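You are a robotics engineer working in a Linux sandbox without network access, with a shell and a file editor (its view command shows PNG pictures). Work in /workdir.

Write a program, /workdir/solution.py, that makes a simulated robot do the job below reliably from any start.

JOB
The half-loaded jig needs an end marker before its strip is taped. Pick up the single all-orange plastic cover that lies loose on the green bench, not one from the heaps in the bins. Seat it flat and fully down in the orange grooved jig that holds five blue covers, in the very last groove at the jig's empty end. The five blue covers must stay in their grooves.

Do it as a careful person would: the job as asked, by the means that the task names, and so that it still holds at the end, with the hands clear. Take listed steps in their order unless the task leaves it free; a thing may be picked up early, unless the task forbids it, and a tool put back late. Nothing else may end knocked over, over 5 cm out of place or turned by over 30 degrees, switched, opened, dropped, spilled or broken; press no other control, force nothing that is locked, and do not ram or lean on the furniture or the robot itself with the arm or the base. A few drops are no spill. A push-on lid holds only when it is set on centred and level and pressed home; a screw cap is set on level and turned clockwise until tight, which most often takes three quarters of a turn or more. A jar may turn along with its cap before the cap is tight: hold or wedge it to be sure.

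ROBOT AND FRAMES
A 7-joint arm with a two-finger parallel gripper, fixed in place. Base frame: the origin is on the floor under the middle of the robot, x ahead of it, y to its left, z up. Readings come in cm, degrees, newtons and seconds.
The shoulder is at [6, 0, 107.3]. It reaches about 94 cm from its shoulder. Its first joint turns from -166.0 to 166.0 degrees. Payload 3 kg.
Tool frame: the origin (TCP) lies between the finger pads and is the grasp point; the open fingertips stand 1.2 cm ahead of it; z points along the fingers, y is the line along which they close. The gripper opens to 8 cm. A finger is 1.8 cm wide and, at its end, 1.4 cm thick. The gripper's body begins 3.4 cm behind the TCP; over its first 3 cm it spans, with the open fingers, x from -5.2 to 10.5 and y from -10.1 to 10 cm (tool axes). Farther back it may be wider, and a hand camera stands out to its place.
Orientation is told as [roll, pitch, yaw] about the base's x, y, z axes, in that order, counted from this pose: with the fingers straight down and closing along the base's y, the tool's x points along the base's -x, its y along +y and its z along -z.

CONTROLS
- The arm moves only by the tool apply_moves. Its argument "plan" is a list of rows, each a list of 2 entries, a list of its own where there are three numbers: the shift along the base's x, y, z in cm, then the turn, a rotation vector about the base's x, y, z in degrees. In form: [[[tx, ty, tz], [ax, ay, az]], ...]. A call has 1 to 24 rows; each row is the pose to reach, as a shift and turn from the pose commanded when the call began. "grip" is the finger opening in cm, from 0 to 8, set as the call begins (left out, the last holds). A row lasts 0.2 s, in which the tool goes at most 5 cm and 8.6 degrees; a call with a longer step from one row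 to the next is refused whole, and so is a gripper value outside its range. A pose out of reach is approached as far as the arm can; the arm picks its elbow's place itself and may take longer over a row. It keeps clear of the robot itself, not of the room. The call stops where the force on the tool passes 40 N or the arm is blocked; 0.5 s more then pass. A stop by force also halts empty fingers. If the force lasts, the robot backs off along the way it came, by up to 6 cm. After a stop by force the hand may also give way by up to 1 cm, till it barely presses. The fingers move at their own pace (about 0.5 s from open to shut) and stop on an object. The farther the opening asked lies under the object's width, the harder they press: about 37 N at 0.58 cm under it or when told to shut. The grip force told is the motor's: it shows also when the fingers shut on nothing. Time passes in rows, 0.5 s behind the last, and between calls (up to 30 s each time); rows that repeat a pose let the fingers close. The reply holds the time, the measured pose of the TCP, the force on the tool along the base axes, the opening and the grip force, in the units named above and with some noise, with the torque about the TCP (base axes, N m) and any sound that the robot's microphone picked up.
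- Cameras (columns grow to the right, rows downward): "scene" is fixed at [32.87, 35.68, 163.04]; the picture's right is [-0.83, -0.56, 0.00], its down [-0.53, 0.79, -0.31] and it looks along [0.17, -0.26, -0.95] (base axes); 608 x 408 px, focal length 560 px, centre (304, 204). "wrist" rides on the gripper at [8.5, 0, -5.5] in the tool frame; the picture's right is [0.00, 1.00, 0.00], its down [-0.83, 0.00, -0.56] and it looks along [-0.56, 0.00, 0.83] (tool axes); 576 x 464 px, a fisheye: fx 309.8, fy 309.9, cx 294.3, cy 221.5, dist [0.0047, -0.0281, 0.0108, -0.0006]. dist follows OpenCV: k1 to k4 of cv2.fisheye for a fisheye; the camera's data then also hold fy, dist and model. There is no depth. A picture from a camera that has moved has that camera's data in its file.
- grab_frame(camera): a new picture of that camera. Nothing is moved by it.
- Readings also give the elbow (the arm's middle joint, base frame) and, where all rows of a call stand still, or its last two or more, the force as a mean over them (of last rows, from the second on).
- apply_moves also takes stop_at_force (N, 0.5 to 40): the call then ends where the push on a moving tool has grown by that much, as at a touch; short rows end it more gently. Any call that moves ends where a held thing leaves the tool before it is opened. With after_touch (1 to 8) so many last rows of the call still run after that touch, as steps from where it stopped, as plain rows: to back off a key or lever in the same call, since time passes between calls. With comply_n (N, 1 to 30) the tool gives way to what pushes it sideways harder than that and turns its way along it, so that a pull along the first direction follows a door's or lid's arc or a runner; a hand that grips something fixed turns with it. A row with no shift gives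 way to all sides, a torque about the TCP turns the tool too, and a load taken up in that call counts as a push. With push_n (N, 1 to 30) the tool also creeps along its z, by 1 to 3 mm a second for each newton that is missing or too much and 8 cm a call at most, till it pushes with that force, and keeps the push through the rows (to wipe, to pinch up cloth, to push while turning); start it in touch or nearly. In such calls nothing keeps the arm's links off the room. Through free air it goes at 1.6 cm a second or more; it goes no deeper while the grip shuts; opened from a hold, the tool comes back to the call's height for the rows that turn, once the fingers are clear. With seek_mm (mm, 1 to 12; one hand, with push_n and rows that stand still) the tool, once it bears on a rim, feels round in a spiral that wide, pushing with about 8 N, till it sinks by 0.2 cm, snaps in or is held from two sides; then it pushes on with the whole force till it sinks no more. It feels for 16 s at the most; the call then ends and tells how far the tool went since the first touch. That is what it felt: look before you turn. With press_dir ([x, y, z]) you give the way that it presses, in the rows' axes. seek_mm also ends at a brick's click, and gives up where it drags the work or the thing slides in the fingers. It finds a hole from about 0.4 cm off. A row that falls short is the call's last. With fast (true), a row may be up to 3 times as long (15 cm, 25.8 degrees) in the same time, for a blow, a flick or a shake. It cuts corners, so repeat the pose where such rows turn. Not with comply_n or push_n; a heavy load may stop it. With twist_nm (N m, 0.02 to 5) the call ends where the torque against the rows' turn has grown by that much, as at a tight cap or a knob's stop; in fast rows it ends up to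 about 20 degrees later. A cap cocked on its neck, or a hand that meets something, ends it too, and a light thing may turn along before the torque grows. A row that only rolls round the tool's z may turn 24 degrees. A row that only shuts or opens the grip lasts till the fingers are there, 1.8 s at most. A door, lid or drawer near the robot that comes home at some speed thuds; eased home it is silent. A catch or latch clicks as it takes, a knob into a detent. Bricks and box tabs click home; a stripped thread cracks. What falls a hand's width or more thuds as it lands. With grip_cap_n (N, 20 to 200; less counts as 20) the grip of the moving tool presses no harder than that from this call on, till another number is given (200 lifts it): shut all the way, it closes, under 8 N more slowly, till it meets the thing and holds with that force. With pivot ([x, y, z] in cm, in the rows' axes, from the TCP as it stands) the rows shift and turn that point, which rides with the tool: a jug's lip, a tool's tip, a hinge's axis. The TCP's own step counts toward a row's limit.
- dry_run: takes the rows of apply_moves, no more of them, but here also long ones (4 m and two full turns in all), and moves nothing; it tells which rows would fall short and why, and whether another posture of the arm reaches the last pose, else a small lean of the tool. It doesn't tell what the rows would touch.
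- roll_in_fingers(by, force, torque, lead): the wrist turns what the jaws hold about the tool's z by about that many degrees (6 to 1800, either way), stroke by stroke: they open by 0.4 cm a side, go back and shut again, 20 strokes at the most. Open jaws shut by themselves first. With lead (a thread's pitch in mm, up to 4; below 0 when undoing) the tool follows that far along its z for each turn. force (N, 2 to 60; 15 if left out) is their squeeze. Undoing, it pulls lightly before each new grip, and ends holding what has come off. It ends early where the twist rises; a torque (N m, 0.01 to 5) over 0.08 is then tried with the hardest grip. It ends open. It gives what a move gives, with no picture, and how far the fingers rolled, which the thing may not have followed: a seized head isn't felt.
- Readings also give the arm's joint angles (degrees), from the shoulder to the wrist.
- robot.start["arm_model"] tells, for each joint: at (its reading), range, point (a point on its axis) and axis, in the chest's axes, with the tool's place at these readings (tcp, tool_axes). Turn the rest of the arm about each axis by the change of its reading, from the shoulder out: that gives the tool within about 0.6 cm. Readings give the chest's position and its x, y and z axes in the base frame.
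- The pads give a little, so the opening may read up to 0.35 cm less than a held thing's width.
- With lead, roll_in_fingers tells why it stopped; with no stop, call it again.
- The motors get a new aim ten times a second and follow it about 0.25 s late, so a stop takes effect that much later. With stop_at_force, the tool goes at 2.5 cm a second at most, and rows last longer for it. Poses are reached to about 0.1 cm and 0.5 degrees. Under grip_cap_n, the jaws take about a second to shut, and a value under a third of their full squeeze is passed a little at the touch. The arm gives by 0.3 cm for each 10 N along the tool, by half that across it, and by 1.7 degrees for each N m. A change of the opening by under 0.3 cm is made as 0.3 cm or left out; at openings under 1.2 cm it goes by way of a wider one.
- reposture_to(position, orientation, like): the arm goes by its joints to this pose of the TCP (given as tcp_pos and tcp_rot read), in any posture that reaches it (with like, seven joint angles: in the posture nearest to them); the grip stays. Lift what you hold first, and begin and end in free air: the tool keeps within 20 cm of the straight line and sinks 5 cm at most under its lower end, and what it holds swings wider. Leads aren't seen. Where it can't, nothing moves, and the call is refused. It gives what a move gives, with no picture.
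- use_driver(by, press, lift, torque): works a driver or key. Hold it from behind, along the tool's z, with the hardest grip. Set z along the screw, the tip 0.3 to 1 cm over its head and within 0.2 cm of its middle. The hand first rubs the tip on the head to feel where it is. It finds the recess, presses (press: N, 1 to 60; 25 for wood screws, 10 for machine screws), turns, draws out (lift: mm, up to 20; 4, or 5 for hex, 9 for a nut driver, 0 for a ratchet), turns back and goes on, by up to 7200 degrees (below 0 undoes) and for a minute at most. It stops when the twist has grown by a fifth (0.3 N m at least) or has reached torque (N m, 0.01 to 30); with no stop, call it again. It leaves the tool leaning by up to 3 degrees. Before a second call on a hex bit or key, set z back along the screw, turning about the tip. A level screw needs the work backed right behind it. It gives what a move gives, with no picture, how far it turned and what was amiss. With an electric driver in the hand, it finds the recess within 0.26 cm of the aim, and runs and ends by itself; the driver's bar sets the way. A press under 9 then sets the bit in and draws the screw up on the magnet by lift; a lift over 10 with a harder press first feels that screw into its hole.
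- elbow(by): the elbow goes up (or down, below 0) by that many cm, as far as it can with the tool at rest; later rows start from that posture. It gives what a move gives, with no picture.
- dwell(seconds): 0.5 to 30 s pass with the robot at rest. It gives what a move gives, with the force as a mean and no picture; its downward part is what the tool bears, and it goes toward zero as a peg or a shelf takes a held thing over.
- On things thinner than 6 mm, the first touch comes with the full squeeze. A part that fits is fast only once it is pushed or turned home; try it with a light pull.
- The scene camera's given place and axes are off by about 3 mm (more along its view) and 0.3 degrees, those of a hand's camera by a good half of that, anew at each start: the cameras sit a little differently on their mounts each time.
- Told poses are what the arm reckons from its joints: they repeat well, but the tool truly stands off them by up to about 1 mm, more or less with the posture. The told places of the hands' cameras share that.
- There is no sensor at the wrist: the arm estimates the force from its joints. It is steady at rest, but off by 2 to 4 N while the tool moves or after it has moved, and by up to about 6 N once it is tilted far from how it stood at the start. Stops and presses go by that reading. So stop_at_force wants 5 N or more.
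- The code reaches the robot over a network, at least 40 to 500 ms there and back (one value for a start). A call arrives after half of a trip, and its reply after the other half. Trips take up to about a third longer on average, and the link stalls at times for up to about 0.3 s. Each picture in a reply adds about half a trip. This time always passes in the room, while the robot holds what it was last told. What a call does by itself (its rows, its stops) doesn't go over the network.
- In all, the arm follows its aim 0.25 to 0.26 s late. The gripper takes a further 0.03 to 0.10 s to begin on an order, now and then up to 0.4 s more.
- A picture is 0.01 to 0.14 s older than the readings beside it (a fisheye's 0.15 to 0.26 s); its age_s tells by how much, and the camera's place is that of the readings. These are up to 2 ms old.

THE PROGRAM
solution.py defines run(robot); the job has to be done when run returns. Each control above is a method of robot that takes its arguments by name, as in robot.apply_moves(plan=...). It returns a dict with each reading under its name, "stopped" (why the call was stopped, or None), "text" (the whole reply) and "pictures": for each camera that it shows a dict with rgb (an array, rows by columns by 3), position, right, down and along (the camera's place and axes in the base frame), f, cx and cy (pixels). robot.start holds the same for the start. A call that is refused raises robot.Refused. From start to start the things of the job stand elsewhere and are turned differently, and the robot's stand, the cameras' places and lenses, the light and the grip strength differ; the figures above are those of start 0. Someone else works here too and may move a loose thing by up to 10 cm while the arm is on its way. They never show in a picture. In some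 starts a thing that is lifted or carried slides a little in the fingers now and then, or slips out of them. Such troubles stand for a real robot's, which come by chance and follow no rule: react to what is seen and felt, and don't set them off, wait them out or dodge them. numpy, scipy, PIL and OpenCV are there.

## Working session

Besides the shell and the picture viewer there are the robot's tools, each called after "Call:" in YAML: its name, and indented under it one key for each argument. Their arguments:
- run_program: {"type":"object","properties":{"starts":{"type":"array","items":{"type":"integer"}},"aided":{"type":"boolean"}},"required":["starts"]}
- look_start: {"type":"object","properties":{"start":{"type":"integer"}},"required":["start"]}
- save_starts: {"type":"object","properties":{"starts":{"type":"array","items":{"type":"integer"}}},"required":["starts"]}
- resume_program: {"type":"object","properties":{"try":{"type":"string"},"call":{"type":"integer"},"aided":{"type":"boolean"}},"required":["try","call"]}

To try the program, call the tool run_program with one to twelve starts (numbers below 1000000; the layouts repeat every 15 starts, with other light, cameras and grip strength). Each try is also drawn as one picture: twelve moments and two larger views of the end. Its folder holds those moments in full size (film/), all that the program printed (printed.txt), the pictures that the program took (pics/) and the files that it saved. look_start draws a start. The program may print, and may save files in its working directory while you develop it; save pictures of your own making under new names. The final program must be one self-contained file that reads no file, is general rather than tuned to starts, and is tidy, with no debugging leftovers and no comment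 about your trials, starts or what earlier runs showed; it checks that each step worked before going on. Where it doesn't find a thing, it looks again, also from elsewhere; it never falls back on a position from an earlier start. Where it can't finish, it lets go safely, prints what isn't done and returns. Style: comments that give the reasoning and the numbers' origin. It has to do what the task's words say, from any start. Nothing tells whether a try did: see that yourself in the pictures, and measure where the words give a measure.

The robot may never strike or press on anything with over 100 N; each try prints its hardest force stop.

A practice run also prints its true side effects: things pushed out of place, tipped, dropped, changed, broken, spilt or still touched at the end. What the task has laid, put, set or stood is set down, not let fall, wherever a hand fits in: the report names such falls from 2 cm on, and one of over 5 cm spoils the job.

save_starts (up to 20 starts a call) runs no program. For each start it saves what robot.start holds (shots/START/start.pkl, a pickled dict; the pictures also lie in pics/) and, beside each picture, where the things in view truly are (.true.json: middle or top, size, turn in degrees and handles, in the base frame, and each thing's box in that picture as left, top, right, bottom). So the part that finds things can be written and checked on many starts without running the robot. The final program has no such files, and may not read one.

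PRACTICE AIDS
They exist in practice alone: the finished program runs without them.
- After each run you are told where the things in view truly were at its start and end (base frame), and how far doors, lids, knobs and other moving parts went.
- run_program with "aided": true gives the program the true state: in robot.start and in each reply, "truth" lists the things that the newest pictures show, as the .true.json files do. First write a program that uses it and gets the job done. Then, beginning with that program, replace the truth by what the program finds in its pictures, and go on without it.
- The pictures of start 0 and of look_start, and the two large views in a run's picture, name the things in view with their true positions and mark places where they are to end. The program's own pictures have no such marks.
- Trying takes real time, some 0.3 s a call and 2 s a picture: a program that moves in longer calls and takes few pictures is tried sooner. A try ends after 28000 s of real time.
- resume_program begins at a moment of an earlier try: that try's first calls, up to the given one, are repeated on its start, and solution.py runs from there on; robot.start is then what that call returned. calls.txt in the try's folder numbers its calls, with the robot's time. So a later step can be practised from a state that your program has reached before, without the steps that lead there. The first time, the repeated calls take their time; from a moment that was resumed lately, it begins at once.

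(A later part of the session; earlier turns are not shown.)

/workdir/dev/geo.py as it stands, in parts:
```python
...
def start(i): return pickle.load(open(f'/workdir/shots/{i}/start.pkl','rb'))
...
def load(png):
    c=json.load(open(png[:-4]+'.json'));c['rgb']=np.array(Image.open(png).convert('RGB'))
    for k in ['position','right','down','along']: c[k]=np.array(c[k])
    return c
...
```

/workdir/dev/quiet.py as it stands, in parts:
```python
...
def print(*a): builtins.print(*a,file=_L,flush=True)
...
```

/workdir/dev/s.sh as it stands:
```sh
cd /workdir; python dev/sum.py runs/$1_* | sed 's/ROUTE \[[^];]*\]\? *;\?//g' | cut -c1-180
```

```bash
cd /workdir; bash dev/s.sh 050 | cut -c1-220 | head -120
```

```text
== runs/050_start60
 Y0 -85.8 22.0 -84.2 219.8 [-209.0 119.0] ; [38] t=76 [64.1 27.1 78.1 stopped in row 5: the force on the tool passed its limit at [] ;
INJECT pushed -75.8 2.4 8.4 5.7 ;
[52] 64.3 26.1 76.4 45.9 0.0  room 1.0 135.9 | T [64.0 26.1 76.2] y46 t0 rel14.6-11.6 ;  PRESS 1.60 0.21
done
== runs/050_start61
 Y0 -76.1 67.9 -37.2 266.8 [-209.0 119.0] ;
INJECT pushed 263.9 3.0 8.3 3.7 ;
[49] 33.0 73.5 76.4 140.2 0.0  room -2.2 230.2 | T [32.7 73.2 76.2] y140 t0 rel12.0-8.2 ; DRAG 0.0 [ 1. -6.] ;
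[61] 34.0 68.3 76.4 140.2 0.0  room 1.4 230.2 | T [33.6 68.1 76.2] y140 t0 rel8.3-11.9 ;  ASIDE [40.4 66.5 ] 6.0 ; 
[86] 40.6 66.8 76.4 -136.6 0.0  room 2.4 133.4 | T [40.2 66.6 76.2] y43 t0 rel10.9-18.1 ;  PRESS 1.58 0.26
done
== runs/050_start62
 Y0 -35.9 67.6 -36.4 267.6 [-209.0 119.0] ;
INJECT pushed -25.9 3.0 5.7 3.2 ;
[52] 30.2 65.1 76.4 95.6 0.0  room -1.3 185.6 | T [30.2 65.3 76.2] y-85 t0 rel15.1-9.1 ; DRAG 0.0 [ 4. -1.] ;
[64] 33.3 64.3 76.4 97.0 0.0  room 1.8 187.0 | T [33.2 64.5 76.2] y-84 t0 rel16.2-12.0 ;  PRESS 1.60 0.22
done
== runs/050_start63
MOVED ; DRAG None None ; LIFT 0 2.5 ; DRAG None None ; LIFT 0 2.5 ; LIFT 0 2.5 ; DRAG None None ; LIFT 0 2.5 ; DRAG None None ; LIFT 0 2.5 ; LIFT 0 2.5 ; DRAG None None ; LIFT 0 2.
INJECT pushed 224.3 3.6 12.7 12.3 ;
[130] 26.8 60.3 76.1 18.0 0.0  room -0.6 108.0 | T [28.3 61.0 76.2] y-160 t0 rel9.3-16.9 ; DRAG 0.0 [1. 3.] ;
[143] 26.7 60.3 76.1 18.0 0.0  room -0.6 108.0 | T [28.3 61.0 76.2] y-160 t0 rel9.3-16.9 ; DRAG 0.0 [1. 3.] ;
   ... 8 more
t get at it")
<run_path>.Unfinished: the orange cover lies where the hand cannot get at it
```

```bash
cd /workdir; cut -c1-200 runs/050_start63/log.txt | head -90
```

```text
  [1] look scene T [28.3, 61.0, 76.2] y-160 t0 z[76.0, 76.5] rel(9.3,-16.9)
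  [2] t=4 [-7.63, 41.69, 103.54] [0.2, 0.1, 36.3] F [-1.1, -0.5, 0.4] w 8.02 0.0 J [16, -84, 67, 135, 69, 101, 21] {'grip': 8.0}  []
  [3] look wrist T [28.3, 61.0, 76.2] y-160 t0 z[76.0, 76.5] rel(9.3,-16.9)
  [4] look scene T [28.3, 61.0, 76.2] y-160 t0 z[76.0, 76.5] rel(9.3,-16.9)
   jig Pose(x=np.float64(14.606584844404367), y=np.float64(59.39393526293385), z=np.float64(77.30441836955112), yaw=np.float64(145.46081699971168), slope=np.float64(2.558737307934573e-06))
  [5] t=6 [-5.94, 42.62, 103.41] [0.0, 0.1, 41.5] F [-0.6, -1.4, -0.5] w 8.02 0.0 J [8, -94, 65, 134, 75, 111, 11] {'grip': 8.0}  []
  [6] look wrist T [28.3, 61.0, 76.2] y-160 t0 z[76.0, 76.5] rel(9.3,-16.9)
  [7] look scene T [28.3, 61.0, 76.2] y-160 t0 z[76.0, 76.5] rel(9.3,-16.9)
  [8] t=9 [-5.95, 42.6, 103.42] [0.0, 0.0, 41.4] F [-0.5, -1.3, -0.6] w 7.6 0.0 J [8, -94, 65, 134, 75, 111, 11] {'grip': 7.6}  []
  [9] look wrist T [28.3, 61.0, 76.2] y-160 t0 z[76.0, 76.5] rel(9.3,-16.9)
   cover Pose(x=np.float64(28.1280503217539), y=np.float64(61.07519838337018), z=np.float64(76.08319047243563), yaw=np.float64(-159.39867024066743), slope=np.float64(-2.5540815415064164e-07))
MOVED
  [10] t=13 [-5.94, 42.54, 101.92] [0.2, 0.0, 145.7] F [-1.1, -0.6, 1.1] w 8.02 0.0 J [8, -96, 66, 135, 77, 111, -94] {'grip': 8.0}  []
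  [11] look wrist T [28.3, 61.0, 76.2] y-160 t0 z[76.0, 76.5] rel(9.3,-16.9)
  [12] look scene T [28.3, 61.0, 76.2] y-160 t0 z[76.0, 76.5] rel(9.3,-16.9)
  [13] t=15 [-5.93, 42.54, 101.92] [0.1, 0.0, 145.6] F [-1.1, -0.7, 1.1] w 8.02 0.1 J [8, -96, 66, 135, 77, 111, -93] {'grip': 8.0}  []
  [14] look wrist T [28.3, 61.0, 76.2] y-160 t0 z[76.0, 76.5] rel(9.3,-16.9)
  [15] look scene T [28.3, 61.0, 76.2] y-160 t0 z[76.0, 76.5] rel(9.3,-16.9)
  [16] t=18 [-5.93, 42.54, 101.92] [0.1, 0.0, 145.6] F [-1.0, -0.6, 1.1] w 8.02 0.0 J [8, -96, 66, 135, 77, 111, -93] {'grip': 8.0}  []
  [17] look wrist T [28.3, 61.0, 76.2] y-160 t0 z[76.0, 76.5] rel(9.3,-16.9)
   inspect Pose(x=np.float64(8.426900410529875), y=np.float64(59.636101656871276), z=np.float64(75.89049183933824), yaw=np.float64(144.00000000000003), slope=np.float64(0.0)) [5.02756133 3.22210555]
  [18] t=19 [-5.93, 42.54, 101.92] [0.1, 0.0, 145.6] F [-1.1, -0.6, 1.0] w 8.02 0.1 J [8, -96, 66, 135, 77, 111, -93] {'grip': 8.0}  []
  [19] look wrist T [28.3, 61.0, 76.2] y-160 t0 z[76.0, 76.5] rel(9.3,-16.9)
   inspect Pose(x=np.float64(8.455128802766609), y=np.float64(59.58300353110008), z=np.float64(75.82017534939288), yaw=np.float64(143.99999999999994), slope=np.float64(0.0)) [4.96650569 3.31054445]
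   DRAG None None
   LIFT 0 2.4772098
  [20] t=22 [-5.9, 42.64, 101.91] [0.2, 0.0, 145.6] F [-0.3, -1.1, 0.4] w 3.99 0.0 J [8, -96, 66, 135, 77, 111, -93] {'grip': 4.0}  []
  [21] t=23 [-5.91, 42.64, 101.72] [0.1, 0.0, 145.6] F [-1.4, 0.2, 0.5] w 3.99 0.0 J [8, -96, 67, 135, 77, 111, -93] {'stop_at_force': 8.0}  []
  [22] t=24 [-5.9, 42.64, 101.72] [0.1, 0.0, 145.6] F [-1.5, 0.3, 0.6] w 8.02 0.0 J [8, -96, 67, 135, 77, 111, -93] {'grip': 8.0}  []
  [23] look wrist T [28.3, 61.0, 76.2] y-160 t0 z[76.0, 76.5] rel(9.3,-16.9)
  [24] look scene T [28.3, 61.0, 76.2] y-160 t0 z[76.0, 76.5] rel(9.3,-16.9)
  [25] t=26 [-5.9, 42.64, 101.72] [0.1, 0.0, 145.6] F [-1.5, 0.3, 0.6] w 8.02 0.1 J [8, -96, 67, 135, 77, 111, -93] {'grip': 8.0}  []
  [26] look wrist T [28.3, 61.0, 76.2] y-160 t0 z[76.0, 76.5] rel(9.3,-16.9)
  [27] look scene T [28.3, 61.0, 76.2] y-160 t0 z[76.0, 76.5] rel(9.3,-16.9)
  [28] t=28 [-5.9, 42.64, 101.72] [0.1, 0.0, 145.6] F [-1.5, 0.3, 0.6] w 8.02 0.1 J [8, -96, 67, 135, 77, 111, -93] {'grip': 8.0}  []
  [29] look wrist T [28.3, 61.0, 76.2] y-160 t0 z[76.0, 76.5] rel(9.3,-16.9)
   inspect Pose(x=np.float64(8.449289871288599), y=np.float64(59.65466566871437), z=np.float64(75.86353584840815), yaw=np.float64(143.99999999999997), slope=np.float64(0.0)) [5.02413757 3.22605762]
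  [30] t=30 [-5.9, 42.64, 101.72] [0.1, 0.0, 145.6] F [-1.5, 0.3, 0.6] w 8.02 0.0 J [8, -96, 67, 135, 77, 111, -93] {'grip': 8.0}  []
  [31] look wrist T [28.3, 61.0, 76.2] y-160 t0 z[76.0, 76.5] rel(9.3,-16.9)
   inspect Pose(x=np.float64(8.448361374885714), y=np.float64(59.6515266292661), z=np.float64(75.86602750184065), yaw=np.float64(144.0), slope=np.float64(0.0)) [5.02462287 3.22532653]
   DRAG None None
   LIFT 0 2.4772098
  [32] t=33 [-5.9, 42.64, 101.72] [0.1, 0.0, 145.6] F [-1.4, 0.3, 0.6] w 3.99 0.0 J [8, -96, 67, 135, 77, 111, -93] {'grip': 4.0}  []
  [33] t=34 [-5.9, 42.64, 101.72] [0.1, 0.0, 145.6] F [-1.5, 0.3, 0.7] w 3.99 0.1 J [8, -96, 67, 135, 77, 111, -93] {'stop_at_force': 8.0}  []
  [34] t=35 [-5.9, 42.64, 101.72] [0.1, 0.0, 145.6] F [-1.4, 0.4, 0.6] w 8.02 0.1 J [8, -96, 67, 135, 77, 111, -93] {'grip': 8.0}  []
  [35] look wrist T [28.3, 61.0, 76.2] y-160 t0 z[76.0, 76.5] rel(9.3,-16.9)
  [36] look scene T [28.3, 61.0, 76.2] y-160 t0 z[76.0, 76.5] rel(9.3,-16.9)
  [37] t=37 [-5.9, 42.64, 101.72] [0.1, 0.0, 145.6] F [-1.5, 0.4, 0.6] w 8.02 0.0 J [8, -96, 67, 135, 77, 111, -93] {'grip': 8.0}  []
  [38] look wrist T [28.3, 61.0, 76.2] y-160 t0 z[76.0, 76.5] rel(9.3,-16.9)
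  [39] look scene T [28.3, 61.0, 76.2] y-160 t0 z[76.0, 76.5] rel(9.3,-16.9)
  [40] t=40 [-5.9, 42.64, 101.72] [0.1, 0.0, 145.6] F [-1.5, 0.4, 0.6] w 8.02 0.0 J [8, -96, 67, 135, 77, 111, -93] {'grip': 8.0}  []
  [41] look wrist T [28.3, 61.0, 76.2] y-160 t0 z[76.0, 76.5] rel(9.3,-16.9)
   inspect Pose(x=np.float64(8.438080885921437), y=np.float64(59.63688668385441), z=np.float64(75.8901747039892), yaw=np.float64(143.99999999999994), slope=np.float64(0.0)) [5.02533915 3.22459718]
  [42] t=42 [-5.9, 42.64, 101.72] [0.1, 0.0, 145.6] F [-1.5, 0.3, 0.6] w 8.02 0.1 J [8, -96, 67, 135, 77, 111, -93] {'grip': 8.0}  []
  [43] look wrist T [28.3, 61.0, 76.2] y-160 t0 z[76.0, 76.5] rel(9.3,-16.9)
   inspect Pose(x=np.float64(8.551509994127205), y=np.float64(59.54511267470498), z=np.float64(75.87361452552227), yaw=np.float64(143.9999999999999), slope=np.float64(0.0)) [4.87954543 3.25178246]
   LIFT 0 2.4772098
  [44] t=44 [-5.9, 42.64, 101.72] [0.1, 0.0, 145.6] F [-1.5, 0.3, 0.6] w 3.99 0.0 J [8, -96, 67, 135, 77, 111, -93] {'grip': 4.0}  []
  [45] t=45 [-5.9, 42.64, 101.72] [0.1, 0.0, 145.6] F [-1.4, 0.3, 0.7] w 3.99 0.1 J [8, -96, 67, 135, 77, 111, -93] {'stop_at_force': 8.0}  []
  [46] t=46 [-5.9, 42.64, 101.72] [0.1, 0.0, 145.6] F [-1.4, 0.3, 0.7] w 8.02 0.2 J [8, -96, 67, 135, 77, 111, -93] {'grip': 8.0}  []
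  [47] look wrist T [28.3, 61.0, 76.2] y-160 t0 z[76.0, 76.5] rel(9.3,-16.9)
  [48] look scene T [28.3, 61.0, 76.2] y-160 t0 z[76.0, 76.5] rel(9.3,-16.9)
  [49] t=48 [-5.9, 42.64, 101.72] [0.1, 0.0, 145.6] F [-1.4, 0.4, 0.7] w 8.02 0.1 J [8, -96, 67, 135, 77, 111, -93] {'grip': 8.0}  []
  [50] look wrist T [28.3, 61.0, 76.2] y-160 t0 z[76.0, 76.5] rel(9.3,-16.9)
  [51] look scene T [28.3, 61.0, 76.2] y-160 t0 z[76.0, 76.5] rel(9.3,-16.9)
  [52] t=50 [-5.9, 42.64, 101.72] [0.1, 0.0, 145.6] F [-1.4, 0.3, 0.6] w 8.02 0.0 J [8, -96, 67, 135, 77, 111, -93] {'grip': 8.0}  []
  [53] look wrist T [28.3, 61.0, 76.2] y-160 t0 z[76.0, 76.5] rel(9.3,-16.9)
   inspect Pose(x=np.float64(8.44677327493508), y=np.float64(59.64795823325889), z=np.float64(75.87221654036533), yaw=np.float64(143.99999999999994), slope=np.float64(0.0)) [5.0241059  3.22614444]
  [54] t=52 [-5.9, 42.64, 101.72] [0.1, 0.0, 145.6] F [-1.4, 0.4, 0.7] w 8.02 0.0 J [8, -96, 67, 135, 77, 111, -93] {'grip': 8.0}  []
  [55] look wrist T [28.3, 61.0, 76.2] y-160 t0 z[76.0, 76.5] rel(9.3,-16.9)
   inspect Pose(x=np.float64(8.556454682416117), y=np.float64(59.556813074605046), z=np.float64(75.85814204481332), yaw=np.float64(143.99999999999991), slope=np.float64(0.0)) [4.8785321  3.25320263]
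   DRAG None None
   LIFT 0 2.4772098
  [56] t=55 [-5.9, 42.64, 101.72] [0.1, 0.0, 145.6] F [-1.5, 0.5, 0.6] w 3.99 0.1 J [8, -96, 67, 135, 77, 111, -93] {'grip': 4.0}  []
  [57] t=56 [-5.9, 42.64, 101.72] [0.1, 0.0, 145.6] F [-1.4, 0.5, 0.7] w 3.99 0.1 J [8, -96, 67, 135, 77, 111, -93] {'stop_at_force': 8.0}  []
  [58] t=57 [-5.9, 42.64, 101.72] [0.1, 0.0, 145.6] F [-1.4, 0.4, 0.7] w 8.02 0.1 J [8, -96, 67, 135, 77, 111, -93] {'grip': 8.0}  []
  [59] look wrist T [28.3, 61.0, 76.2] y-160 t0 z[76.0, 76.5] rel(9.3,-16.9)
  [60] look scene T [28.3, 61.0, 76.2] y-160 t0 z[76.0, 76.5] rel(9.3,-16.9)
  [61] t=59 [-5.9, 42.64, 101.72] [0.1, 0.0, 145.6] F [-1.5, 0.4, 0.6] w 8.02 0.0 J [8, -96, 67, 135, 77, 111, -93] {'grip': 8.0}  []
  [62] look wrist T [28.3, 61.0, 76.2] y-160 t0 z[76.0, 76.5] rel(9.3,-16.9)
  [63] look scene T [28.3, 61.0, 76.2] y-160 t0 z[76.0, 76.5] rel(9.3,-16.9)
  [64] t=61 [-5.9, 42.64, 101.72] [0.1, 0.0, 145.6] F [-1.5, 0.4, 0.7] w 8.02 0.1 J [8, -96, 67, 135, 77, 111, -93] {'grip': 8.0}  []
  [65] look wrist T [28.3, 61.0, 76.2] y-160 t0 z[76.0, 76.5] rel(9.3,-16.9)
   inspect Pose(x=np.float64(8.5572961415102), y=np.float64(59.553006746553194), z=np.float64(75.86212817194158), yaw=np.float64(143.99999999999994), slope=np.float64(0.0)) [4.87870953 3.25279059]
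  [66] t=63 [-5.9, 42.64, 101.72] [0.1, 0.0, 145.6] F [-1.4, 0.5, 0.6] w 8.02 0.0 J [8, -96, 67, 135, 77, 111, -93] {'grip': 8.0}  []
  [67] look wrist T [28.3, 61.0, 76.2] y-160 t0 z[76.0, 76.5] rel(9.3,-16.9)
   inspect Pose(x=np.float64(8.447880873697601), y=np.float64(59.64330393788184), z=np.float64(75.87655987542345), yaw=np.float64(144.00000000000003), slope=np.float64(0.0)) [5.02341946 3.2270325 ]
   DRAG None None
   LIFT 0 2.4772098
  [68] t=65 [-5.9, 42.64, 101.72] [0.1, 0.0, 145.6] F [-1.4, 0.4, 0.7] w 3.99 0.0 J [8, -96, 67, 135, 77, 111, -93] {'grip': 4.0}  []
```

View /workdir/runs/050_start63/film.png

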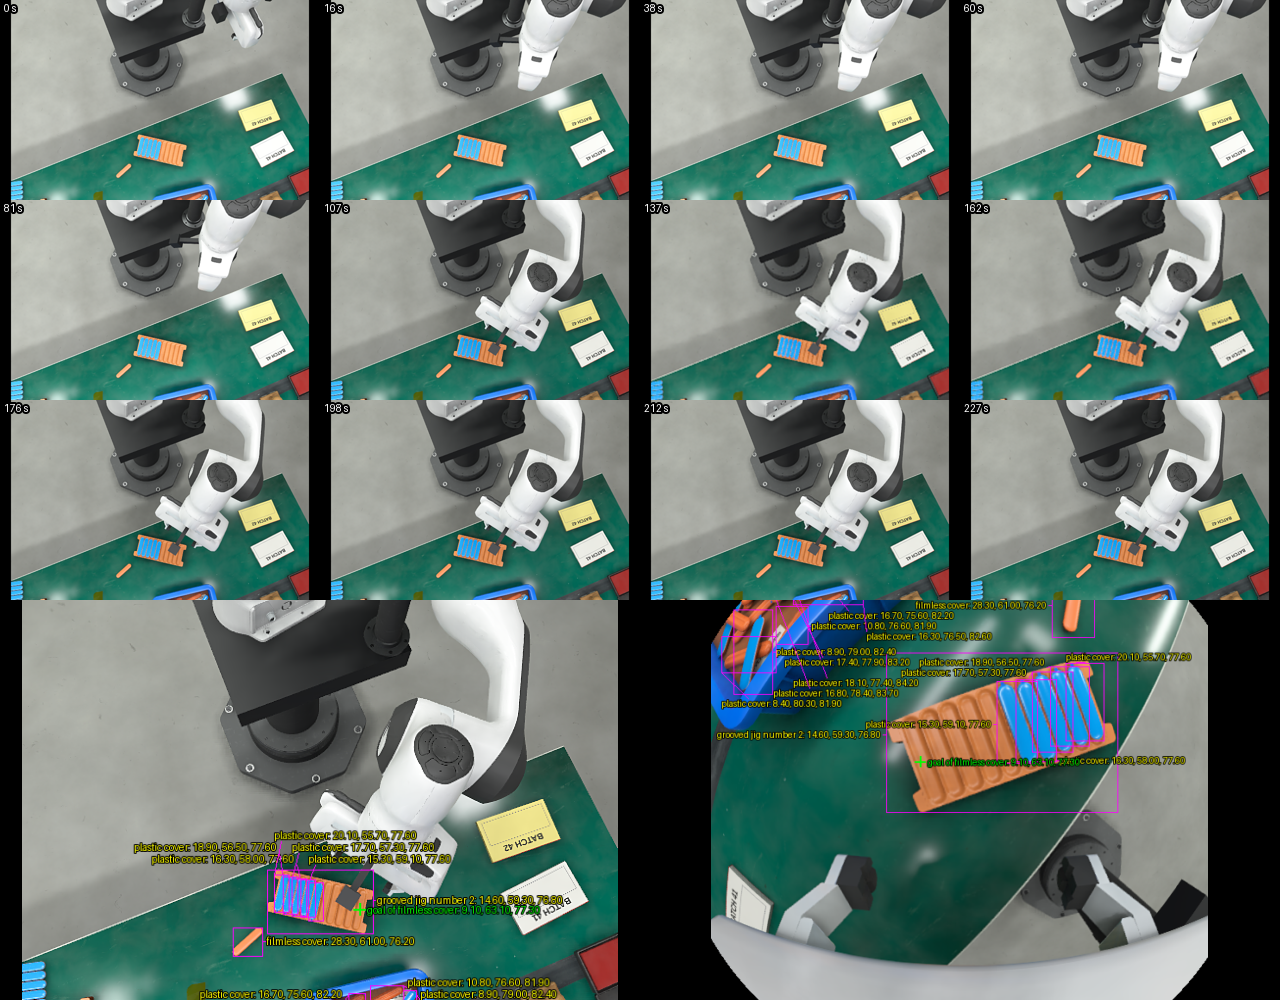

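```bash
cd /workdir; ls runs/050_start63 | head -20; head -20 runs/050_start63/calls.txt | cut -c1-400; python - <<'E'
import pickle,glob
r=pickle.load(open('runs/050_start63/f001.pkl','rb'))
print({k:v for k,v in r.items() if k not in('pictures','truth')})
E
```

```text
calls.txt
f001.pkl
f003.pkl
f004.pkl
f006.pkl
f007.pkl
f009.pkl
f011.pkl
f012.pkl
f014.pkl
f015.pkl
f017.pkl
f019.pkl
f023.pkl
f024.pkl
f026.pkl
f027.pkl
f029.pkl
f031.pkl
f035.pkl
1 0.2 s grab_frame
2 3.9 s apply_moves
3 4.2 s grab_frame
4 4.6 s grab_frame
5 6.3 s apply_moves
6 6.5 s grab_frame
7 6.9 s grab_frame
8 8.8 s apply_moves
9 9.0 s grab_frame
10 13.0 s apply_moves
11 13.2 s grab_frame
12 13.6 s grab_frame
13 15.3 s apply_moves
14 15.6 s grab_frame
15 15.9 s grab_frame
16 17.6 s apply_moves
17 17.8 s grab_frame
18 19.3 s apply_moves
19 19.6 s grab_frame
20 21.7 s apply_moves
{'stopped': None, 'text': 'taken', 'taken': ''}
```

Call:
save_starts:
  starts: [63]

```text
shots/63: start.pkl, pics/000_scene.true.json, pics/000_wrist.true.json
```

```bash
cd /workdir; python - <<'E'
import pickle,glob,numpy as np
r=pickle.load(open('shots/63/start.pkl','rb'))
print({k:v for k,v in r.items() if k not in('pictures','truth','text')})
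for f in sorted(glob.glob('shots/*/start.pkl'),key=lambda f:int(f.split('/')[1])):
    r=pickle.load(open(f,'rb'));print(f.split('/')[1],r['tcp_pos'],r['tcp_rot'],r['joint angles'])
E
ls runs/*start3 runs/*start18 runs/*start33 runs/*start48 -d; head -8 runs/049_start48/log.txt | cut -c1-200
```

```text
{'stopped': None, 'clock': 0.0, 'tcp_pos': [-14.27, 35.39, 103.96], 'tcp_rot': [0.0, 0.0, 0.1], 'contact_force': [0.0, 0.0, 0.0], 'moment': [0.0, 0.0, 0.0], 'width': 8.02, 'gripper_force': 0.1, 'joint angles': [54.3, -45.4, 59.5, 143.9, 41.0, 69.2, 87.1], 'elbow': [-11.19, -11.7, 132.5], 'chest position': [0.01, 0.0, 107.28], 'chest axes': [[1.0, 0.0, 0.0], [0.0, 1.0, 0.0], [0.0, 0.0, 1.0]], 'arm_model': {'at': [54.3, -45.44, 59.53, 143.94, 41.02, 69.22, 87.1], 'range': [[-164.0, 164.0], [-99.0, 99.0], [-164.0, 164.0], [6.0, 174.0], [-164.0, 164.0], [-33.0, 179.0], [-209.0, 119.0]], 'point': [[6.0, 0.0, 0.0], [6.0, 0.0, 0.0], [-7.14, -18.28, 22.17], [-11.2, -11.75, 25.15], [-14.73, 26.58, 17.36], [-14.73, 26.58, 17.36], [-14.29, 35.37, 6.66]], 'axis': [[0.0, 0.0, 1.0], [-0.812, 0.5836, 0.0], [-0.4158, -0.5786, 0.7017], [-0.7647, -0.1952, -0.6141], [0.0463, 0.9339, -0.3546], [-0.9988, 0.0493, -0.0005], [0.0005, 0.0002, -1.0]], 'slides': [False, False, False, False, False, False, False], 'tcp': [-14.28, 35.38, -3.34], 'tool_axes': [[-1.0, -0.0012, -0.0005], [-0.0012, 1.0, 0.0002], [0.0005, 0.0002, -1.0]]}}
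0 [43.75, 9.46, 102.57] [0.0, 0.0, 0.0] [12.8, -24.7, 1.3, 151.1, 0.7, 53.6, 13.5]
1 [18.59, 51.18, 98.87] [0.0, 0.0, 0.0] [75.1, 2.3, 1.1, 128.7, 0.0, 49.0, 76.2]
2 [0.36, 43.62, 107.11] [0.0, 0.0, 0.0] [59.9, -22.7, 34.9, 138.1, 14.5, 61.6, 85.7]
3 [12.7, 42.05, 108.47] [0.0, 0.0, 0.0] [76.4, -21.8, 4.2, 139.4, 1.7, 62.4, 79.5]
4 [38.65, 20.77, 105.58] [0.0, 0.0, 0.0] [32.7, -27.4, -0.3, 148.7, -0.2, 58.8, 32.5]
5 [-7.51, 40.35, 99.67] [0.0, 0.0, 0.0] [81.1, -17.0, 27.4, 147.0, 10.3, 48.7, 100.7]
6 [41.87, 18.06, 109.14] [0.0, 0.0, 0.0] [26.5, -26.6, 0.2, 142.6, 0.1, 64.0, 26.7]
7 [35.43, 36.95, 105.03] [0.1, -0.1, 0.0] [51.1, -11.5, 0.3, 134.8, 0.1, 56.6, 51.4]
8 [39.14, 40.03, 104.81] [0.0, 0.0, 0.0] [49.8, -3.3, 0.6, 126.0, 0.0, 57.3, 50.3]
9 [6.42, 52.43, 104.29] [0.0, 0.0, 0.1] [81.9, -2.2, 7.6, 125.5, 0.3, 56.7, 89.2]
10 [34.05, 44.43, 105.14] [0.0, 0.0, 0.0] [57.7, -2.6, 0.1, 124.7, 0.0, 57.9, 57.7]
11 [-3.25, 43.71, 102.46] [0.0, 0.0, -0.1] [54.2, -20.2, 46.4, 140.9, 17.8, 54.7, 88.3]
12 [18.47, 34.35, 108.6] [0.0, 0.1, -0.1] [69.7, -33.4, 0.3, 148.6, 0.3, 64.8, 69.9]
13 [9.27, 49.1, 102.22] [0.0, 0.0, 0.0] [72.8, -6.3, 13.2, 133.3, 1.8, 52.8, 84.9]
14 [22.0, 47.98, 101.57] [0.0, 0.0, 0.0] [70.1, -3.3, 1.4, 131.2, 0.1, 52.2, 71.5]
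15 [19.28, 43.08, 100.14] [0.0, 0.0, 0.1] [72.0, -11.2, 0.9, 142.4, 0.2, 48.9, 72.6]
16 [22.97, 47.21, 109.11] [0.0, 0.0, 0.0] [70.1, -8.7, 0.2, 125.5, 0.0, 63.2, 70.2]
17 [34.8, 43.82, 107.15] [0.0, 0.0, 0.0] [56.5, -3.8, 0.1, 123.0, 0.0, 60.8, 56.7]
18 [37.53, 41.57, 100.66] [0.0, 0.0, 0.0] [52.6, -0.1, 0.2, 128.7, 0.0, 51.3, 52.8]
19 [49.18, 1.23, 101.52] [0.0, 0.0, 0.0] [1.0, -15.7, 0.6, 144.7, 0.3, 51.1, 1.5]
20 [24.36, 38.04, 101.13] [0.0, 0.0, 0.0] [64.1, -17.1, 0.1, 146.7, 0.1, 50.4, 64.2]
21 [19.48, 48.17, 102.62] [0.0, 0.0, 0.0] [73.2, -5.0, 1.1, 131.5, 0.2, 53.6, 74.2]
22 [9.57, 39.75, 98.99] [-0.1, 0.0, 0.3] [74.2, -19.5, 10.9, 152.1, 4.9, 47.3, 80.9]
23 [-6.65, 40.48, 105.33] [0.0, 0.0, 0.0] [82.2, -22.1, 23.9, 142.6, 10.3, 58.2, 99.1]
24 [37.98, 39.47, 105.54] [0.0, 0.0, -0.1] [50.6, -5.7, 0.4, 127.7, 0.1, 58.1, 51.1]
25 [-9.41, 39.82, 105.53] [0.0, 0.0, -0.1] [95.2, -20.5, 15.2, 142.1, 6.2, 57.8, 106.2]
26 [6.99, 42.78, 107.36] [0.0, 0.0, 0.0] [68.7, -22.0, 18.6, 140.1, 7.8, 61.0, 82.2]
27 [3.24, 42.67, 105.06] [-0.1, 0.0, 0.0] [58.4, -23.2, 33.5, 142.0, 14.8, 58.6, 81.9]
28 [-11.71, 41.07, 101.12] [0.0, 0.0, 0.1] [100.8, -13.1, 12.4, 142.4, 3.6, 50.5, 110.5]
29 [30.54, 37.92, 100.34] [0.0, 0.0, 0.0] [56.6, -11.3, 0.6, 142.1, 0.1, 49.2, 57.0]
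30 [45.18, 30.37, 103.27] [0.0, 0.0, 0.0] [37.7, -6.3, 0.1, 131.9, 0.0, 54.3, 37.8]
31 [35.76, 32.78, 102.66] [0.0, 0.0, -0.1] [56.5, -15.0, -8.6, 141.9, -2.7, 52.9, 50.0]
32 [0.7, 54.78, 105.78] [0.0, 0.0, 0.0] [95.9, 1.2, -0.3, 119.1, 0.0, 59.7, 95.6]
33 [33.4, 40.25, 98.56] [0.0, 0.0, 0.0] [54.8, -3.8, 0.9, 136.7, 0.1, 47.2, 55.7]
34 [47.55, -9.67, 100.72] [0.0, 0.0, 0.0] [1.2, -16.5, -14.2, 146.2, -5.2, 49.9, -9.1]
35 [44.64, 19.62, 105.8] [0.1, 0.0, 0.1] [26.6, -18.9, 0.2, 140.9, 0.2, 57.9, 26.7]
36 [33.36, 44.45, 104.24] [0.1, 0.0, -0.3] [57.1, -2.6, 1.3, 126.1, 0.1, 56.4, 58.6]
37 [-11.79, 40.04, 99.33] [0.0, 0.0, 0.1] [102.8, -12.8, 11.1, 145.1, 3.3, 47.5, 111.3]
38 [38.06, 38.05, 105.37] [0.0, 0.0, 0.0] [49.9, -7.4, 0.0, 129.9, 0.0, 57.5, 49.9]
39 [30.9, 46.31, 105.26] [0.0, 0.0, 0.0] [59.7, -2.6, 2.0, 124.4, 0.2, 58.1, 61.6]
40 [-7.07, 38.24, 103.89] [0.0, 0.0, 0.0] [94.7, -23.5, 13.7, 147.4, 6.6, 55.7, 103.6]
41 [25.2, 43.58, 98.63] [0.0, 0.0, 0.0] [65.7, -5.6, 0.6, 138.7, 0.1, 46.9, 66.1]
42 [14.56, 52.94, 106.78] [0.0, 0.0, 0.0] [80.5, -1.7, 0.3, 121.1, 0.0, 60.6, 80.8]
43 [-12.31, 46.94, 108.13] [0.0, 0.0, 0.0] [81.8, -8.9, 28.4, 126.1, 4.8, 61.9, 107.6]
44 [39.81, 39.45, 102.37] [0.1, -0.1, 0.0] [49.0, -1.7, 0.5, 128.0, -0.1, 53.6, 49.4]
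45 [17.56, 43.27, 102.17] [0.0, 0.0, 0.0] [74.6, -13.6, 0.4, 141.5, 0.1, 52.1, 74.9]
46 [18.84, 42.26, 101.0] [0.0, 0.0, 0.0] [72.6, -13.6, 0.5, 143.4, 0.1, 50.2, 73.0]
47 [8.37, 37.83, 101.19] [0.1, 0.0, 0.0] [73.9, -26.0, 12.7, 153.9, 7.0, 51.6, 80.9]
48 [34.46, 44.11, 107.15] [0.0, 0.0, 0.0] [57.1, -3.8, 0.1, 122.9, 0.0, 60.8, 57.2]
49 [21.3, 43.78, 103.53] [0.0, 0.1, 0.1] [69.9, -11.9, 0.7, 137.5, 0.2, 54.4, 70.4]
50 [43.53, 32.63, 108.39] [0.0, 0.0, 0.0] [40.7, -9.1, 0.3, 127.0, 0.0, 62.1, 40.9]
51 [7.36, 47.58, 106.34] [0.0, 0.0, 0.0] [64.8, -12.7, 22.6, 132.9, 5.7, 59.0, 83.9]
52 [29.63, 44.83, 105.72] [-0.1, 0.0, 0.1] [60.5, -6.0, 1.7, 127.7, 0.2, 58.4, 62.0]
53 [-3.19, 37.74, 109.18] [0.0, 0.0, 0.0] [71.4, -33.4, 28.7, 144.0, 16.7, 67.0, 89.3]
54 [-15.75, 33.95, 108.45] [0.0, 0.0, 0.0] [61.0, -45.2, 52.5, 140.7, 35.8, 74.3, 92.5]
55 [41.47, 23.76, 101.13] [0.0, 0.0, 0.0] [33.1, -16.3, 0.7, 145.9, 0.2, 50.4, 33.6]
56 [42.63, 23.14, 109.22] [0.0, 0.0, 0.0] [31.5, -20.8, 0.7, 137.4, 0.3, 63.4, 32.1]
57 [37.67, 30.54, 106.26] [0.1, -0.1, -0.1] [42.7, -17.9, 1.2, 139.4, 0.4, 58.5, 43.7]
58 [14.6, 50.78, 100.47] [0.0, 0.0, 0.0] [79.7, -0.9, 0.7, 130.1, 0.0, 50.8, 80.4]
59 [1.09, 47.14, 99.29] [0.0, 0.0, 0.0] [34.5, -13.5, 60.9, 138.3, 15.6, 49.3, 84.4]
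63 [-14.27, 35.39, 103.96] [0.0, 0.0, 0.1] [54.3, -45.4, 59.5, 143.9, 41.0, 69.2, 87.1]
runs/005_start3
runs/008_start3
runs/012_start18
runs/014_start3
runs/026_start3
runs/032_start3
runs/042_start33
runs/048_start48
runs/049_start48
  [1] look scene T [28.3, 61.0, 76.2] y-160 t0 z[76.0, 76.5] rel(9.3,-16.9)
  [2] t=5 [11.93, 61.12, 102.21] [0.0, -0.1, 145.8] F [0.9, 0.5, 0.5] w 8.0 0.1 J [66, 15, 20, 108, -6, 59, -58] {'grip': 8.0}  []
  [3] look wrist T [28.3, 61.0, 76.2] y-160 t0 z[76.0, 76.5] rel(9.3,-16.9)
  [4] look scene T [28.3, 61.0, 76.2] y-160 t0 z[76.0, 76.5] rel(9.3,-16.9)
   jig Pose(x=np.float64(14.603880131459652), y=np.float64(59.57380548194225), z=np.float64(77.68893277380657), yaw=np.float64(145.17134651300486), slope=np.float64(-5.837068214402638e-07))
  [5] t=8 [28.2, 61.02, 102.24] [0.1, -0.3, 145.3] F [1.8, -0.9, 1.1] w 8.0 0.1 J [59, 20, 12, 99, -4, 61, -73] {'grip': 8.0}  []
  [6] look wrist T [28.3, 61.0, 76.2] y-160 t0 z[76.0, 76.5] rel(9.3,-16.9)
  [7] look scene T [28.3, 61.0, 76.2] y-160 t0 z[76.0, 76.5] rel(9.3,-16.9)
```

```bash
cd /workdir; for s in 54 59 11 2 27 53; do for d in runs/*_start$s; do echo == $d; grep -h ' J ' $d/log.txt 2>/dev/null| sed 's/ F .* J / J /' | cut -c1-120 | sed -n '1,3p;$p'; done; done 2>&1 | tail -90; grep -h ' J ' runs/050_start63/log.txt | sed 's/ F .* J / J /' | cut -c1-140| awk 'NR%8==0' | head -30
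```

```text
== runs/*_start54
== runs/048_start59
  [2] t=5 [22.25, 60.84, 102.26] [0.0, 0.3, 145.3] J [28, 26, 54, 103, -24, 63, -55] {'grip': 8.0}  []
  [5] t=8 [38.66, 57.74, 102.32] [0.0, 0.2, 145.3] J [19, 32, 50, 94, -27, 67, -69] {'grip': 8.0}  []
  [8] t=10 [38.85, 58.07, 88.29] [0.1, 0.3, 122.9] J [27, 41, 39, 98, -32, 53, -44] {'grip': 7.6}  []
  [151] t=247 [22.41, 60.77, 102.25] [-0.3, -0.1, 145.2] J [39, 21, 40, 104, -15, 61, -60] {'grip': 8.0}  []
== runs/009_start11
== runs/031_start11
== runs/005_start2
== runs/014_start2
== runs/026_start2
== runs/031_start2
== runs/037_start2
  [2] t=6 [17.03, 55.59, 102.19] [0.0, 0.1, 145.5] J [58, 7, 22, 118, -3, 56, -65] {'grip': 8.0}  []
  [5] t=8 [39.65, 56.64, 102.15] [0.1, 0.1, 145.4] J [49, 22, 12, 96, -5, 62, -83] {'grip': 8.0}  []
  [8] t=11 [39.69, 57.32, 88.13] [0.2, -0.1, -168.6] J [44, 35, 18, 100, -14, 48, -123] {'grip': 7.6}  []
  [288] t=481 [17.0, 56.07, 102.22] [-0.1, -0.2, 145.2] J [71, 7, 9, 118, -1, 56, -66] {'grip': 8.0}  []
== runs/040_start2
  [2] t=6 [17.12, 55.55, 102.22] [0.1, -0.1, 145.4] J [57, 6, 22, 118, -3, 56, -65] {'grip': 8.0}  []
  [5] t=8 [39.66, 56.67, 101.97] [0.1, -0.1, 145.4] J [49, 22, 12, 96, -5, 62, -83] {'grip': 8.0}  []
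  [8] t=11 [39.65, 57.3, 88.03] [0.2, 0.0, -168.7] J [44, 35, 18, 100, -14, 48, -123] {'grip': 7.6}  []
  [324] t=481 [4.92, 59.24, 88.18] [0.0, 0.0, 154.9] J [78, 23, 13, 118, -8, 40, -58] {}  []
== runs/016_start27
== runs/044_start53
  [2] t=5 [16.96, 61.06, 102.21] [0.2, 0.0, 145.4] J [65, 16, 16, 106, -5, 59, -62] {'grip': 8.0}  []
  [5] t=8 [33.15, 61.2, 101.91] [0.2, 0.0, 145.4] J [58, 24, 9, 94, -4, 63, -77] {'grip': 8.0}  []
  [8] t=11 [33.09, 61.13, 87.88] [0.1, 0.1, 121.5] J [63, 34, 4, 99, -3, 47, -54] {'grip': 7.6}  []
  [219] t=447 [18.84, 59.71, 88.15] [-0.2, 0.1, 145.3] J [62, 26, 16, 114, -11, 41, -60] {}  []
== runs/045_start53
  [2] t=6 [17.03, 61.04, 102.17] [0.2, 0.1, 145.4] J [69, 15, 12, 106, -4, 59, -63] {'grip': 8.0}  []
  [5] t=8 [33.09, 61.18, 101.83] [0.0, -0.1, 145.5] J [59, 24, 9, 94, -4, 62, -77] {'grip': 8.0}  []
  [8] t=11 [33.12, 61.1, 87.85] [-0.1, 0.1, 121.5] J [63, 34, 3, 100, -3, 47, -54] {'grip': 7.6}  []
  [101] t=201 [16.8, 61.03, 102.18] [-0.1, -0.1, 145.7] J [52, 17, 30, 106, -10, 59, -59] {'grip': 8.0}  []
== runs/046_start53
  [2] t=6 [16.97, 61.05, 102.19] [0.2, 0.0, 145.5] J [65, 16, 16, 106, -5, 59, -63] {'grip': 8.0}  []
  [5] t=8 [33.17, 61.14, 101.85] [0.0, 0.0, 145.5] J [58, 24, 9, 94, -4, 62, -77] {'grip': 8.0}  []
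  [8] t=11 [33.03, 61.11, 87.88] [-0.2, 0.1, 122.1] J [63, 34, 4, 100, -3, 46, -54] {'grip': 7.6}  []
  [150] t=257 [16.94, 60.95, 102.18] [0.1, 0.2, 145.2] J [60, 16, 21, 106, -7, 59, -61] {'grip': 8.0}  []
== runs/047_start53
  [2] t=6 [17.0, 61.0, 102.21] [-0.2, 0.1, 145.4] J [65, 15, 16, 106, -5, 59, -62] {'grip': 8.0}  []
  [5] t=8 [33.12, 61.15, 101.86] [-0.1, 0.0, 145.4] J [59, 24, 8, 94, -4, 62, -77] {'grip': 8.0}  []
  [8] t=11 [33.03, 61.1, 87.89] [-0.1, 0.2, 121.6] J [63, 34, 3, 100, -3, 47, -54] {'grip': 7.6}  []
  [131] t=221 [16.99, 60.89, 102.22] [0.2, 0.1, 145.7] J [63, 16, 19, 106, -6, 59, -62] {'grip': 8.0}  []
== runs/049_start53
  [2] t=6 [17.03, 61.04, 102.17] [0.2, 0.1, 145.4] J [69, 15, 12, 106, -4, 59, -63] {'grip': 8.0}  []
  [5] t=8 [33.09, 61.18, 101.83] [0.0, -0.1, 145.5] J [59, 24, 9, 94, -4, 62, -77] {'grip': 8.0}  []
  [8] t=11 [33.06, 61.09, 87.82] [0.2, 0.1, 121.5] J [63, 34, 3, 99, -2, 47, -54] {'grip': 7.6}  []
  [77] t=116 [16.89, 60.91, 102.21] [-0.2, -0.1, 145.2] J [61, 15, 21, 107, -6, 59, -61] {'grip': 8.0}  []
  [20] t=22 [-5.9, 42.64, 101.91] [0.2, 0.0, 145.6] J [8, -96, 66, 135, 77, 111, -93] {'grip': 4.0}  []
  [34] t=35 [-5.9, 42.64, 101.72] [0.1, 0.0, 145.6] J [8, -96, 67, 135, 77, 111, -93] {'grip': 8.0}  []
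  [52] t=50 [-5.9, 42.64, 101.72] [0.1, 0.0, 145.6] J [8, -96, 67, 135, 77, 111, -93] {'grip': 8.0}  []
  [68] t=65 [-5.9, 42.64, 101.72] [0.1, 0.0, 145.6] J [8, -96, 67, 135, 77, 111, -93] {'grip': 4.0}  []
  [82] t=78 [-5.9, 42.64, 101.72] [0.1, 0.0, 145.6] J [8, -96, 67, 135, 77, 111, -93] {'grip': 8.0}  []
  [100] t=94 [-5.9, 42.64, 101.72] [0.1, 0.0, 145.6] J [8, -96, 67, 135, 77, 111, -93] {'grip': 8.0}  []
  [115] t=110 [7.04, 57.75, 87.9] [0.0, 26.5, -144.8] J [-6, -98, 93, 124, 92, 67, -164] {'grip': 8.0}  []
  [133] t=125 [7.04, 57.74, 87.9] [0.0, 26.5, -144.8] J [-6, -98, 93, 124, 92, 67, -164] {}  []
  [147] t=138 [7.03, 57.76, 87.92] [0.0, 26.5, -144.8] J [-6, -98, 93, 124, 92, 66, -164] {'grip': 8.0}  []
  [163] t=152 [7.03, 57.76, 87.94] [0.0, 26.5, -144.8] J [-6, -98, 93, 124, 91, 66, -164] {'grip': 8.0}  []
  [179] t=166 [7.04, 57.73, 87.88] [0.0, 26.5, -144.8] J [-6, -98, 93, 124, 91, 66, -164] {'grip': 8.0}  []
  [194] t=180 [7.06, 57.73, 87.89] [0.0, 26.5, -144.8] J [-6, -98, 93, 124, 92, 67, -164] {'grip': 8.0}  []
  [209] t=194 [7.08, 57.73, 87.89] [0.0, 26.5, -144.8] J [-6, -98, 93, 124, 92, 66, -164] {'grip': 0.0}  []
  [223] t=207 [7.1, 57.73, 87.43] [0.0, 26.5, -144.8] J [-6, -98, 94, 124, 92, 66, -164] {'stop_at_force': 8.0}  []
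  [237] t=219 [7.09, 57.73, 87.96] [0.0, 26.5, -144.8] J [-6, -98, 93, 124, 92, 67, -164] {}  []
```

```bash
cd /workdir; grep -n -B8 -A6 'passed its limit' runs/050_start60/log.txt | cut -c1-220; ls runs/050_start60/film | head -20; cat dev/g2.py; cat dev/ed.py
```

```text
37-Y0 -85.77711 22.014179937163348 (np.float64(-84.22394714622706), np.float64(219.77605285377294)) [-209.0, 119.0]
38-  [31] t=52 [64.28, 23.68, 94.68] [0.0, 16.5, 4.6] F [-0.3, 0.6, -0.4] w 0.0 26.6 J [28, 31, -9, 91, 9, 74, 12] {'grip': 0.0}  []
39-  [32] t=55 [64.37, 23.78, 88.31] [0.0, 30.1, -75.8] F [1.2, 0.6, 0.5] w 0.0 26.9 J [25, 30, -10, 108, 46, 52, 60] {'grip': 0.0}  []
40-  [33] t=60 [64.36, 23.79, 79.72] [-0.1, 30.0, -75.7] F [1.3, 0.1, 0.8] w 0.0 26.5 J [24, 39, -8, 105, 52, 47, 53] {'stop_at_force': 8.0}  []
41-  [34] t=65 [64.39, 23.81, 78.54] [0.0, 30.0, -75.7] F [1.2, 0.8, 0.1] w 0.0 26.3 J [24, 41, -8, 104, 53, 46, 53] {'stop_at_force': 6.0}  []
42-  [35] t=68 [64.36, 23.81, 78.11] [-0.1, 30.0, -75.7] F [0.6, 0.4, 0.8] w 0.0 26.7 J [24, 41, -8, 104, 53, 46, 52] {'stop_at_force': 6.0} stopped in row 11: the force on the tool changed by as much  []
43-  [36] t=69 [64.37, 23.81, 78.1] [0.0, 30.0, -75.7] F [0.3, 0.3, 3.5] w 0.0 26.8 J [24, 41, -8, 104, 53, 46, 52] {}  []
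44-  [37] t=74 [64.2, 26.7, 78.1] [0.0, 30.0, -75.7] F [0.1, -1.7, 3.4] w 0.0 26.3 J [26, 42, -7, 103, 53, 45, 55] {}  []
45:  [38] t=76 [64.13, 27.11, 78.13] [0.0, 30.0, -75.7] F [1.0, 0.9, 0.2] w 0.0 0.0 J [26, 42, -7, 103, 53, 45, 55] {} stopped in row 5: the force on the tool passed its limit at  []
46-  [39] t=77 [64.09, 27.11, 80.11] [0.0, 30.0, -75.7] F [1.7, 0.3, 0.5] w 0.0 0.0 J [26, 40, -7, 104, 52, 46, 56] {}  []
47-  [40] t=79 [64.14, 27.16, 88.32] [0.0, 30.0, -75.6] F [1.0, -0.2, -0.4] w 0.0 0.0 J [28, 31, -9, 106, 47, 51, 62] {}  []
48-  [41] t=82 [64.31, 25.21, 95.94] [0.0, 13.7, 19.9] F [-0.3, 0.2, -0.4] w 8.01 0.0 J [27, 29, -5, 92, 3, 73, 1] {'grip': 8.0}  []
49-  [42] t=86 [64.46, 23.65, 102.32] [0.1, 0.0, 100.5] F [-0.5, 0.4, -0.1] w 8.01 0.2 J [17, 17, 6, 104, -2, 60, -77] {'grip': 8.0}  []
50-  [43] look wrist T [64.0, 26.1, 76.2] y46 t0 z[76.0, 76.5] rel(14.6,-11.6)
51-  [44] look scene T [64.0, 26.1, 76.2] y46 t0 z[76.0, 76.5] rel(14.6,-11.6)
00_0s.png
01_8s.png
02_22s.png
03_41s.png
04_55s.png
05_74s.png
06_87s.png
07_93s.png
08_113s.png
09_136s.png
10_152s.png
11_163s.png
from m1 import *
import sys
ims=[]
for a in sys.argv[1:]:
    run,n=a.split(':');v,T=frame(run,int(n));im=v.rgb.clip(0,255).astype(np.uint8)[...,::-1].copy()
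    im=cv2.resize(im,(576,464));cv2.putText(im,a,(5,20),0,.6,(0,255,255),2);ims.append(im)
while len(ims)%3: ims.append(ims[0]*0)
cv2.imwrite('o.png',np.vstack([np.hstack(ims[i:i+3]) for i in range(0,len(ims),3)]))
def sub(path,old,new,count=1):
    s=open(path).read();assert s.count(old)>=1,(path,old[:50]);open(path,'w').write(s.replace(old,new) if count==0 else s.replace(old,new,count))
def between(path,a,b,new):
    s=open(path).read();i=s.index(a);j=s.index(b,i) if b else len(s);open(path,'w').write(s[:i]+new+s[j:])
H,V,R,A,J=['/workdir/src/%s.py'%n for n in ('10_head','20_vision','25_room','30_hand','40_job')]
```

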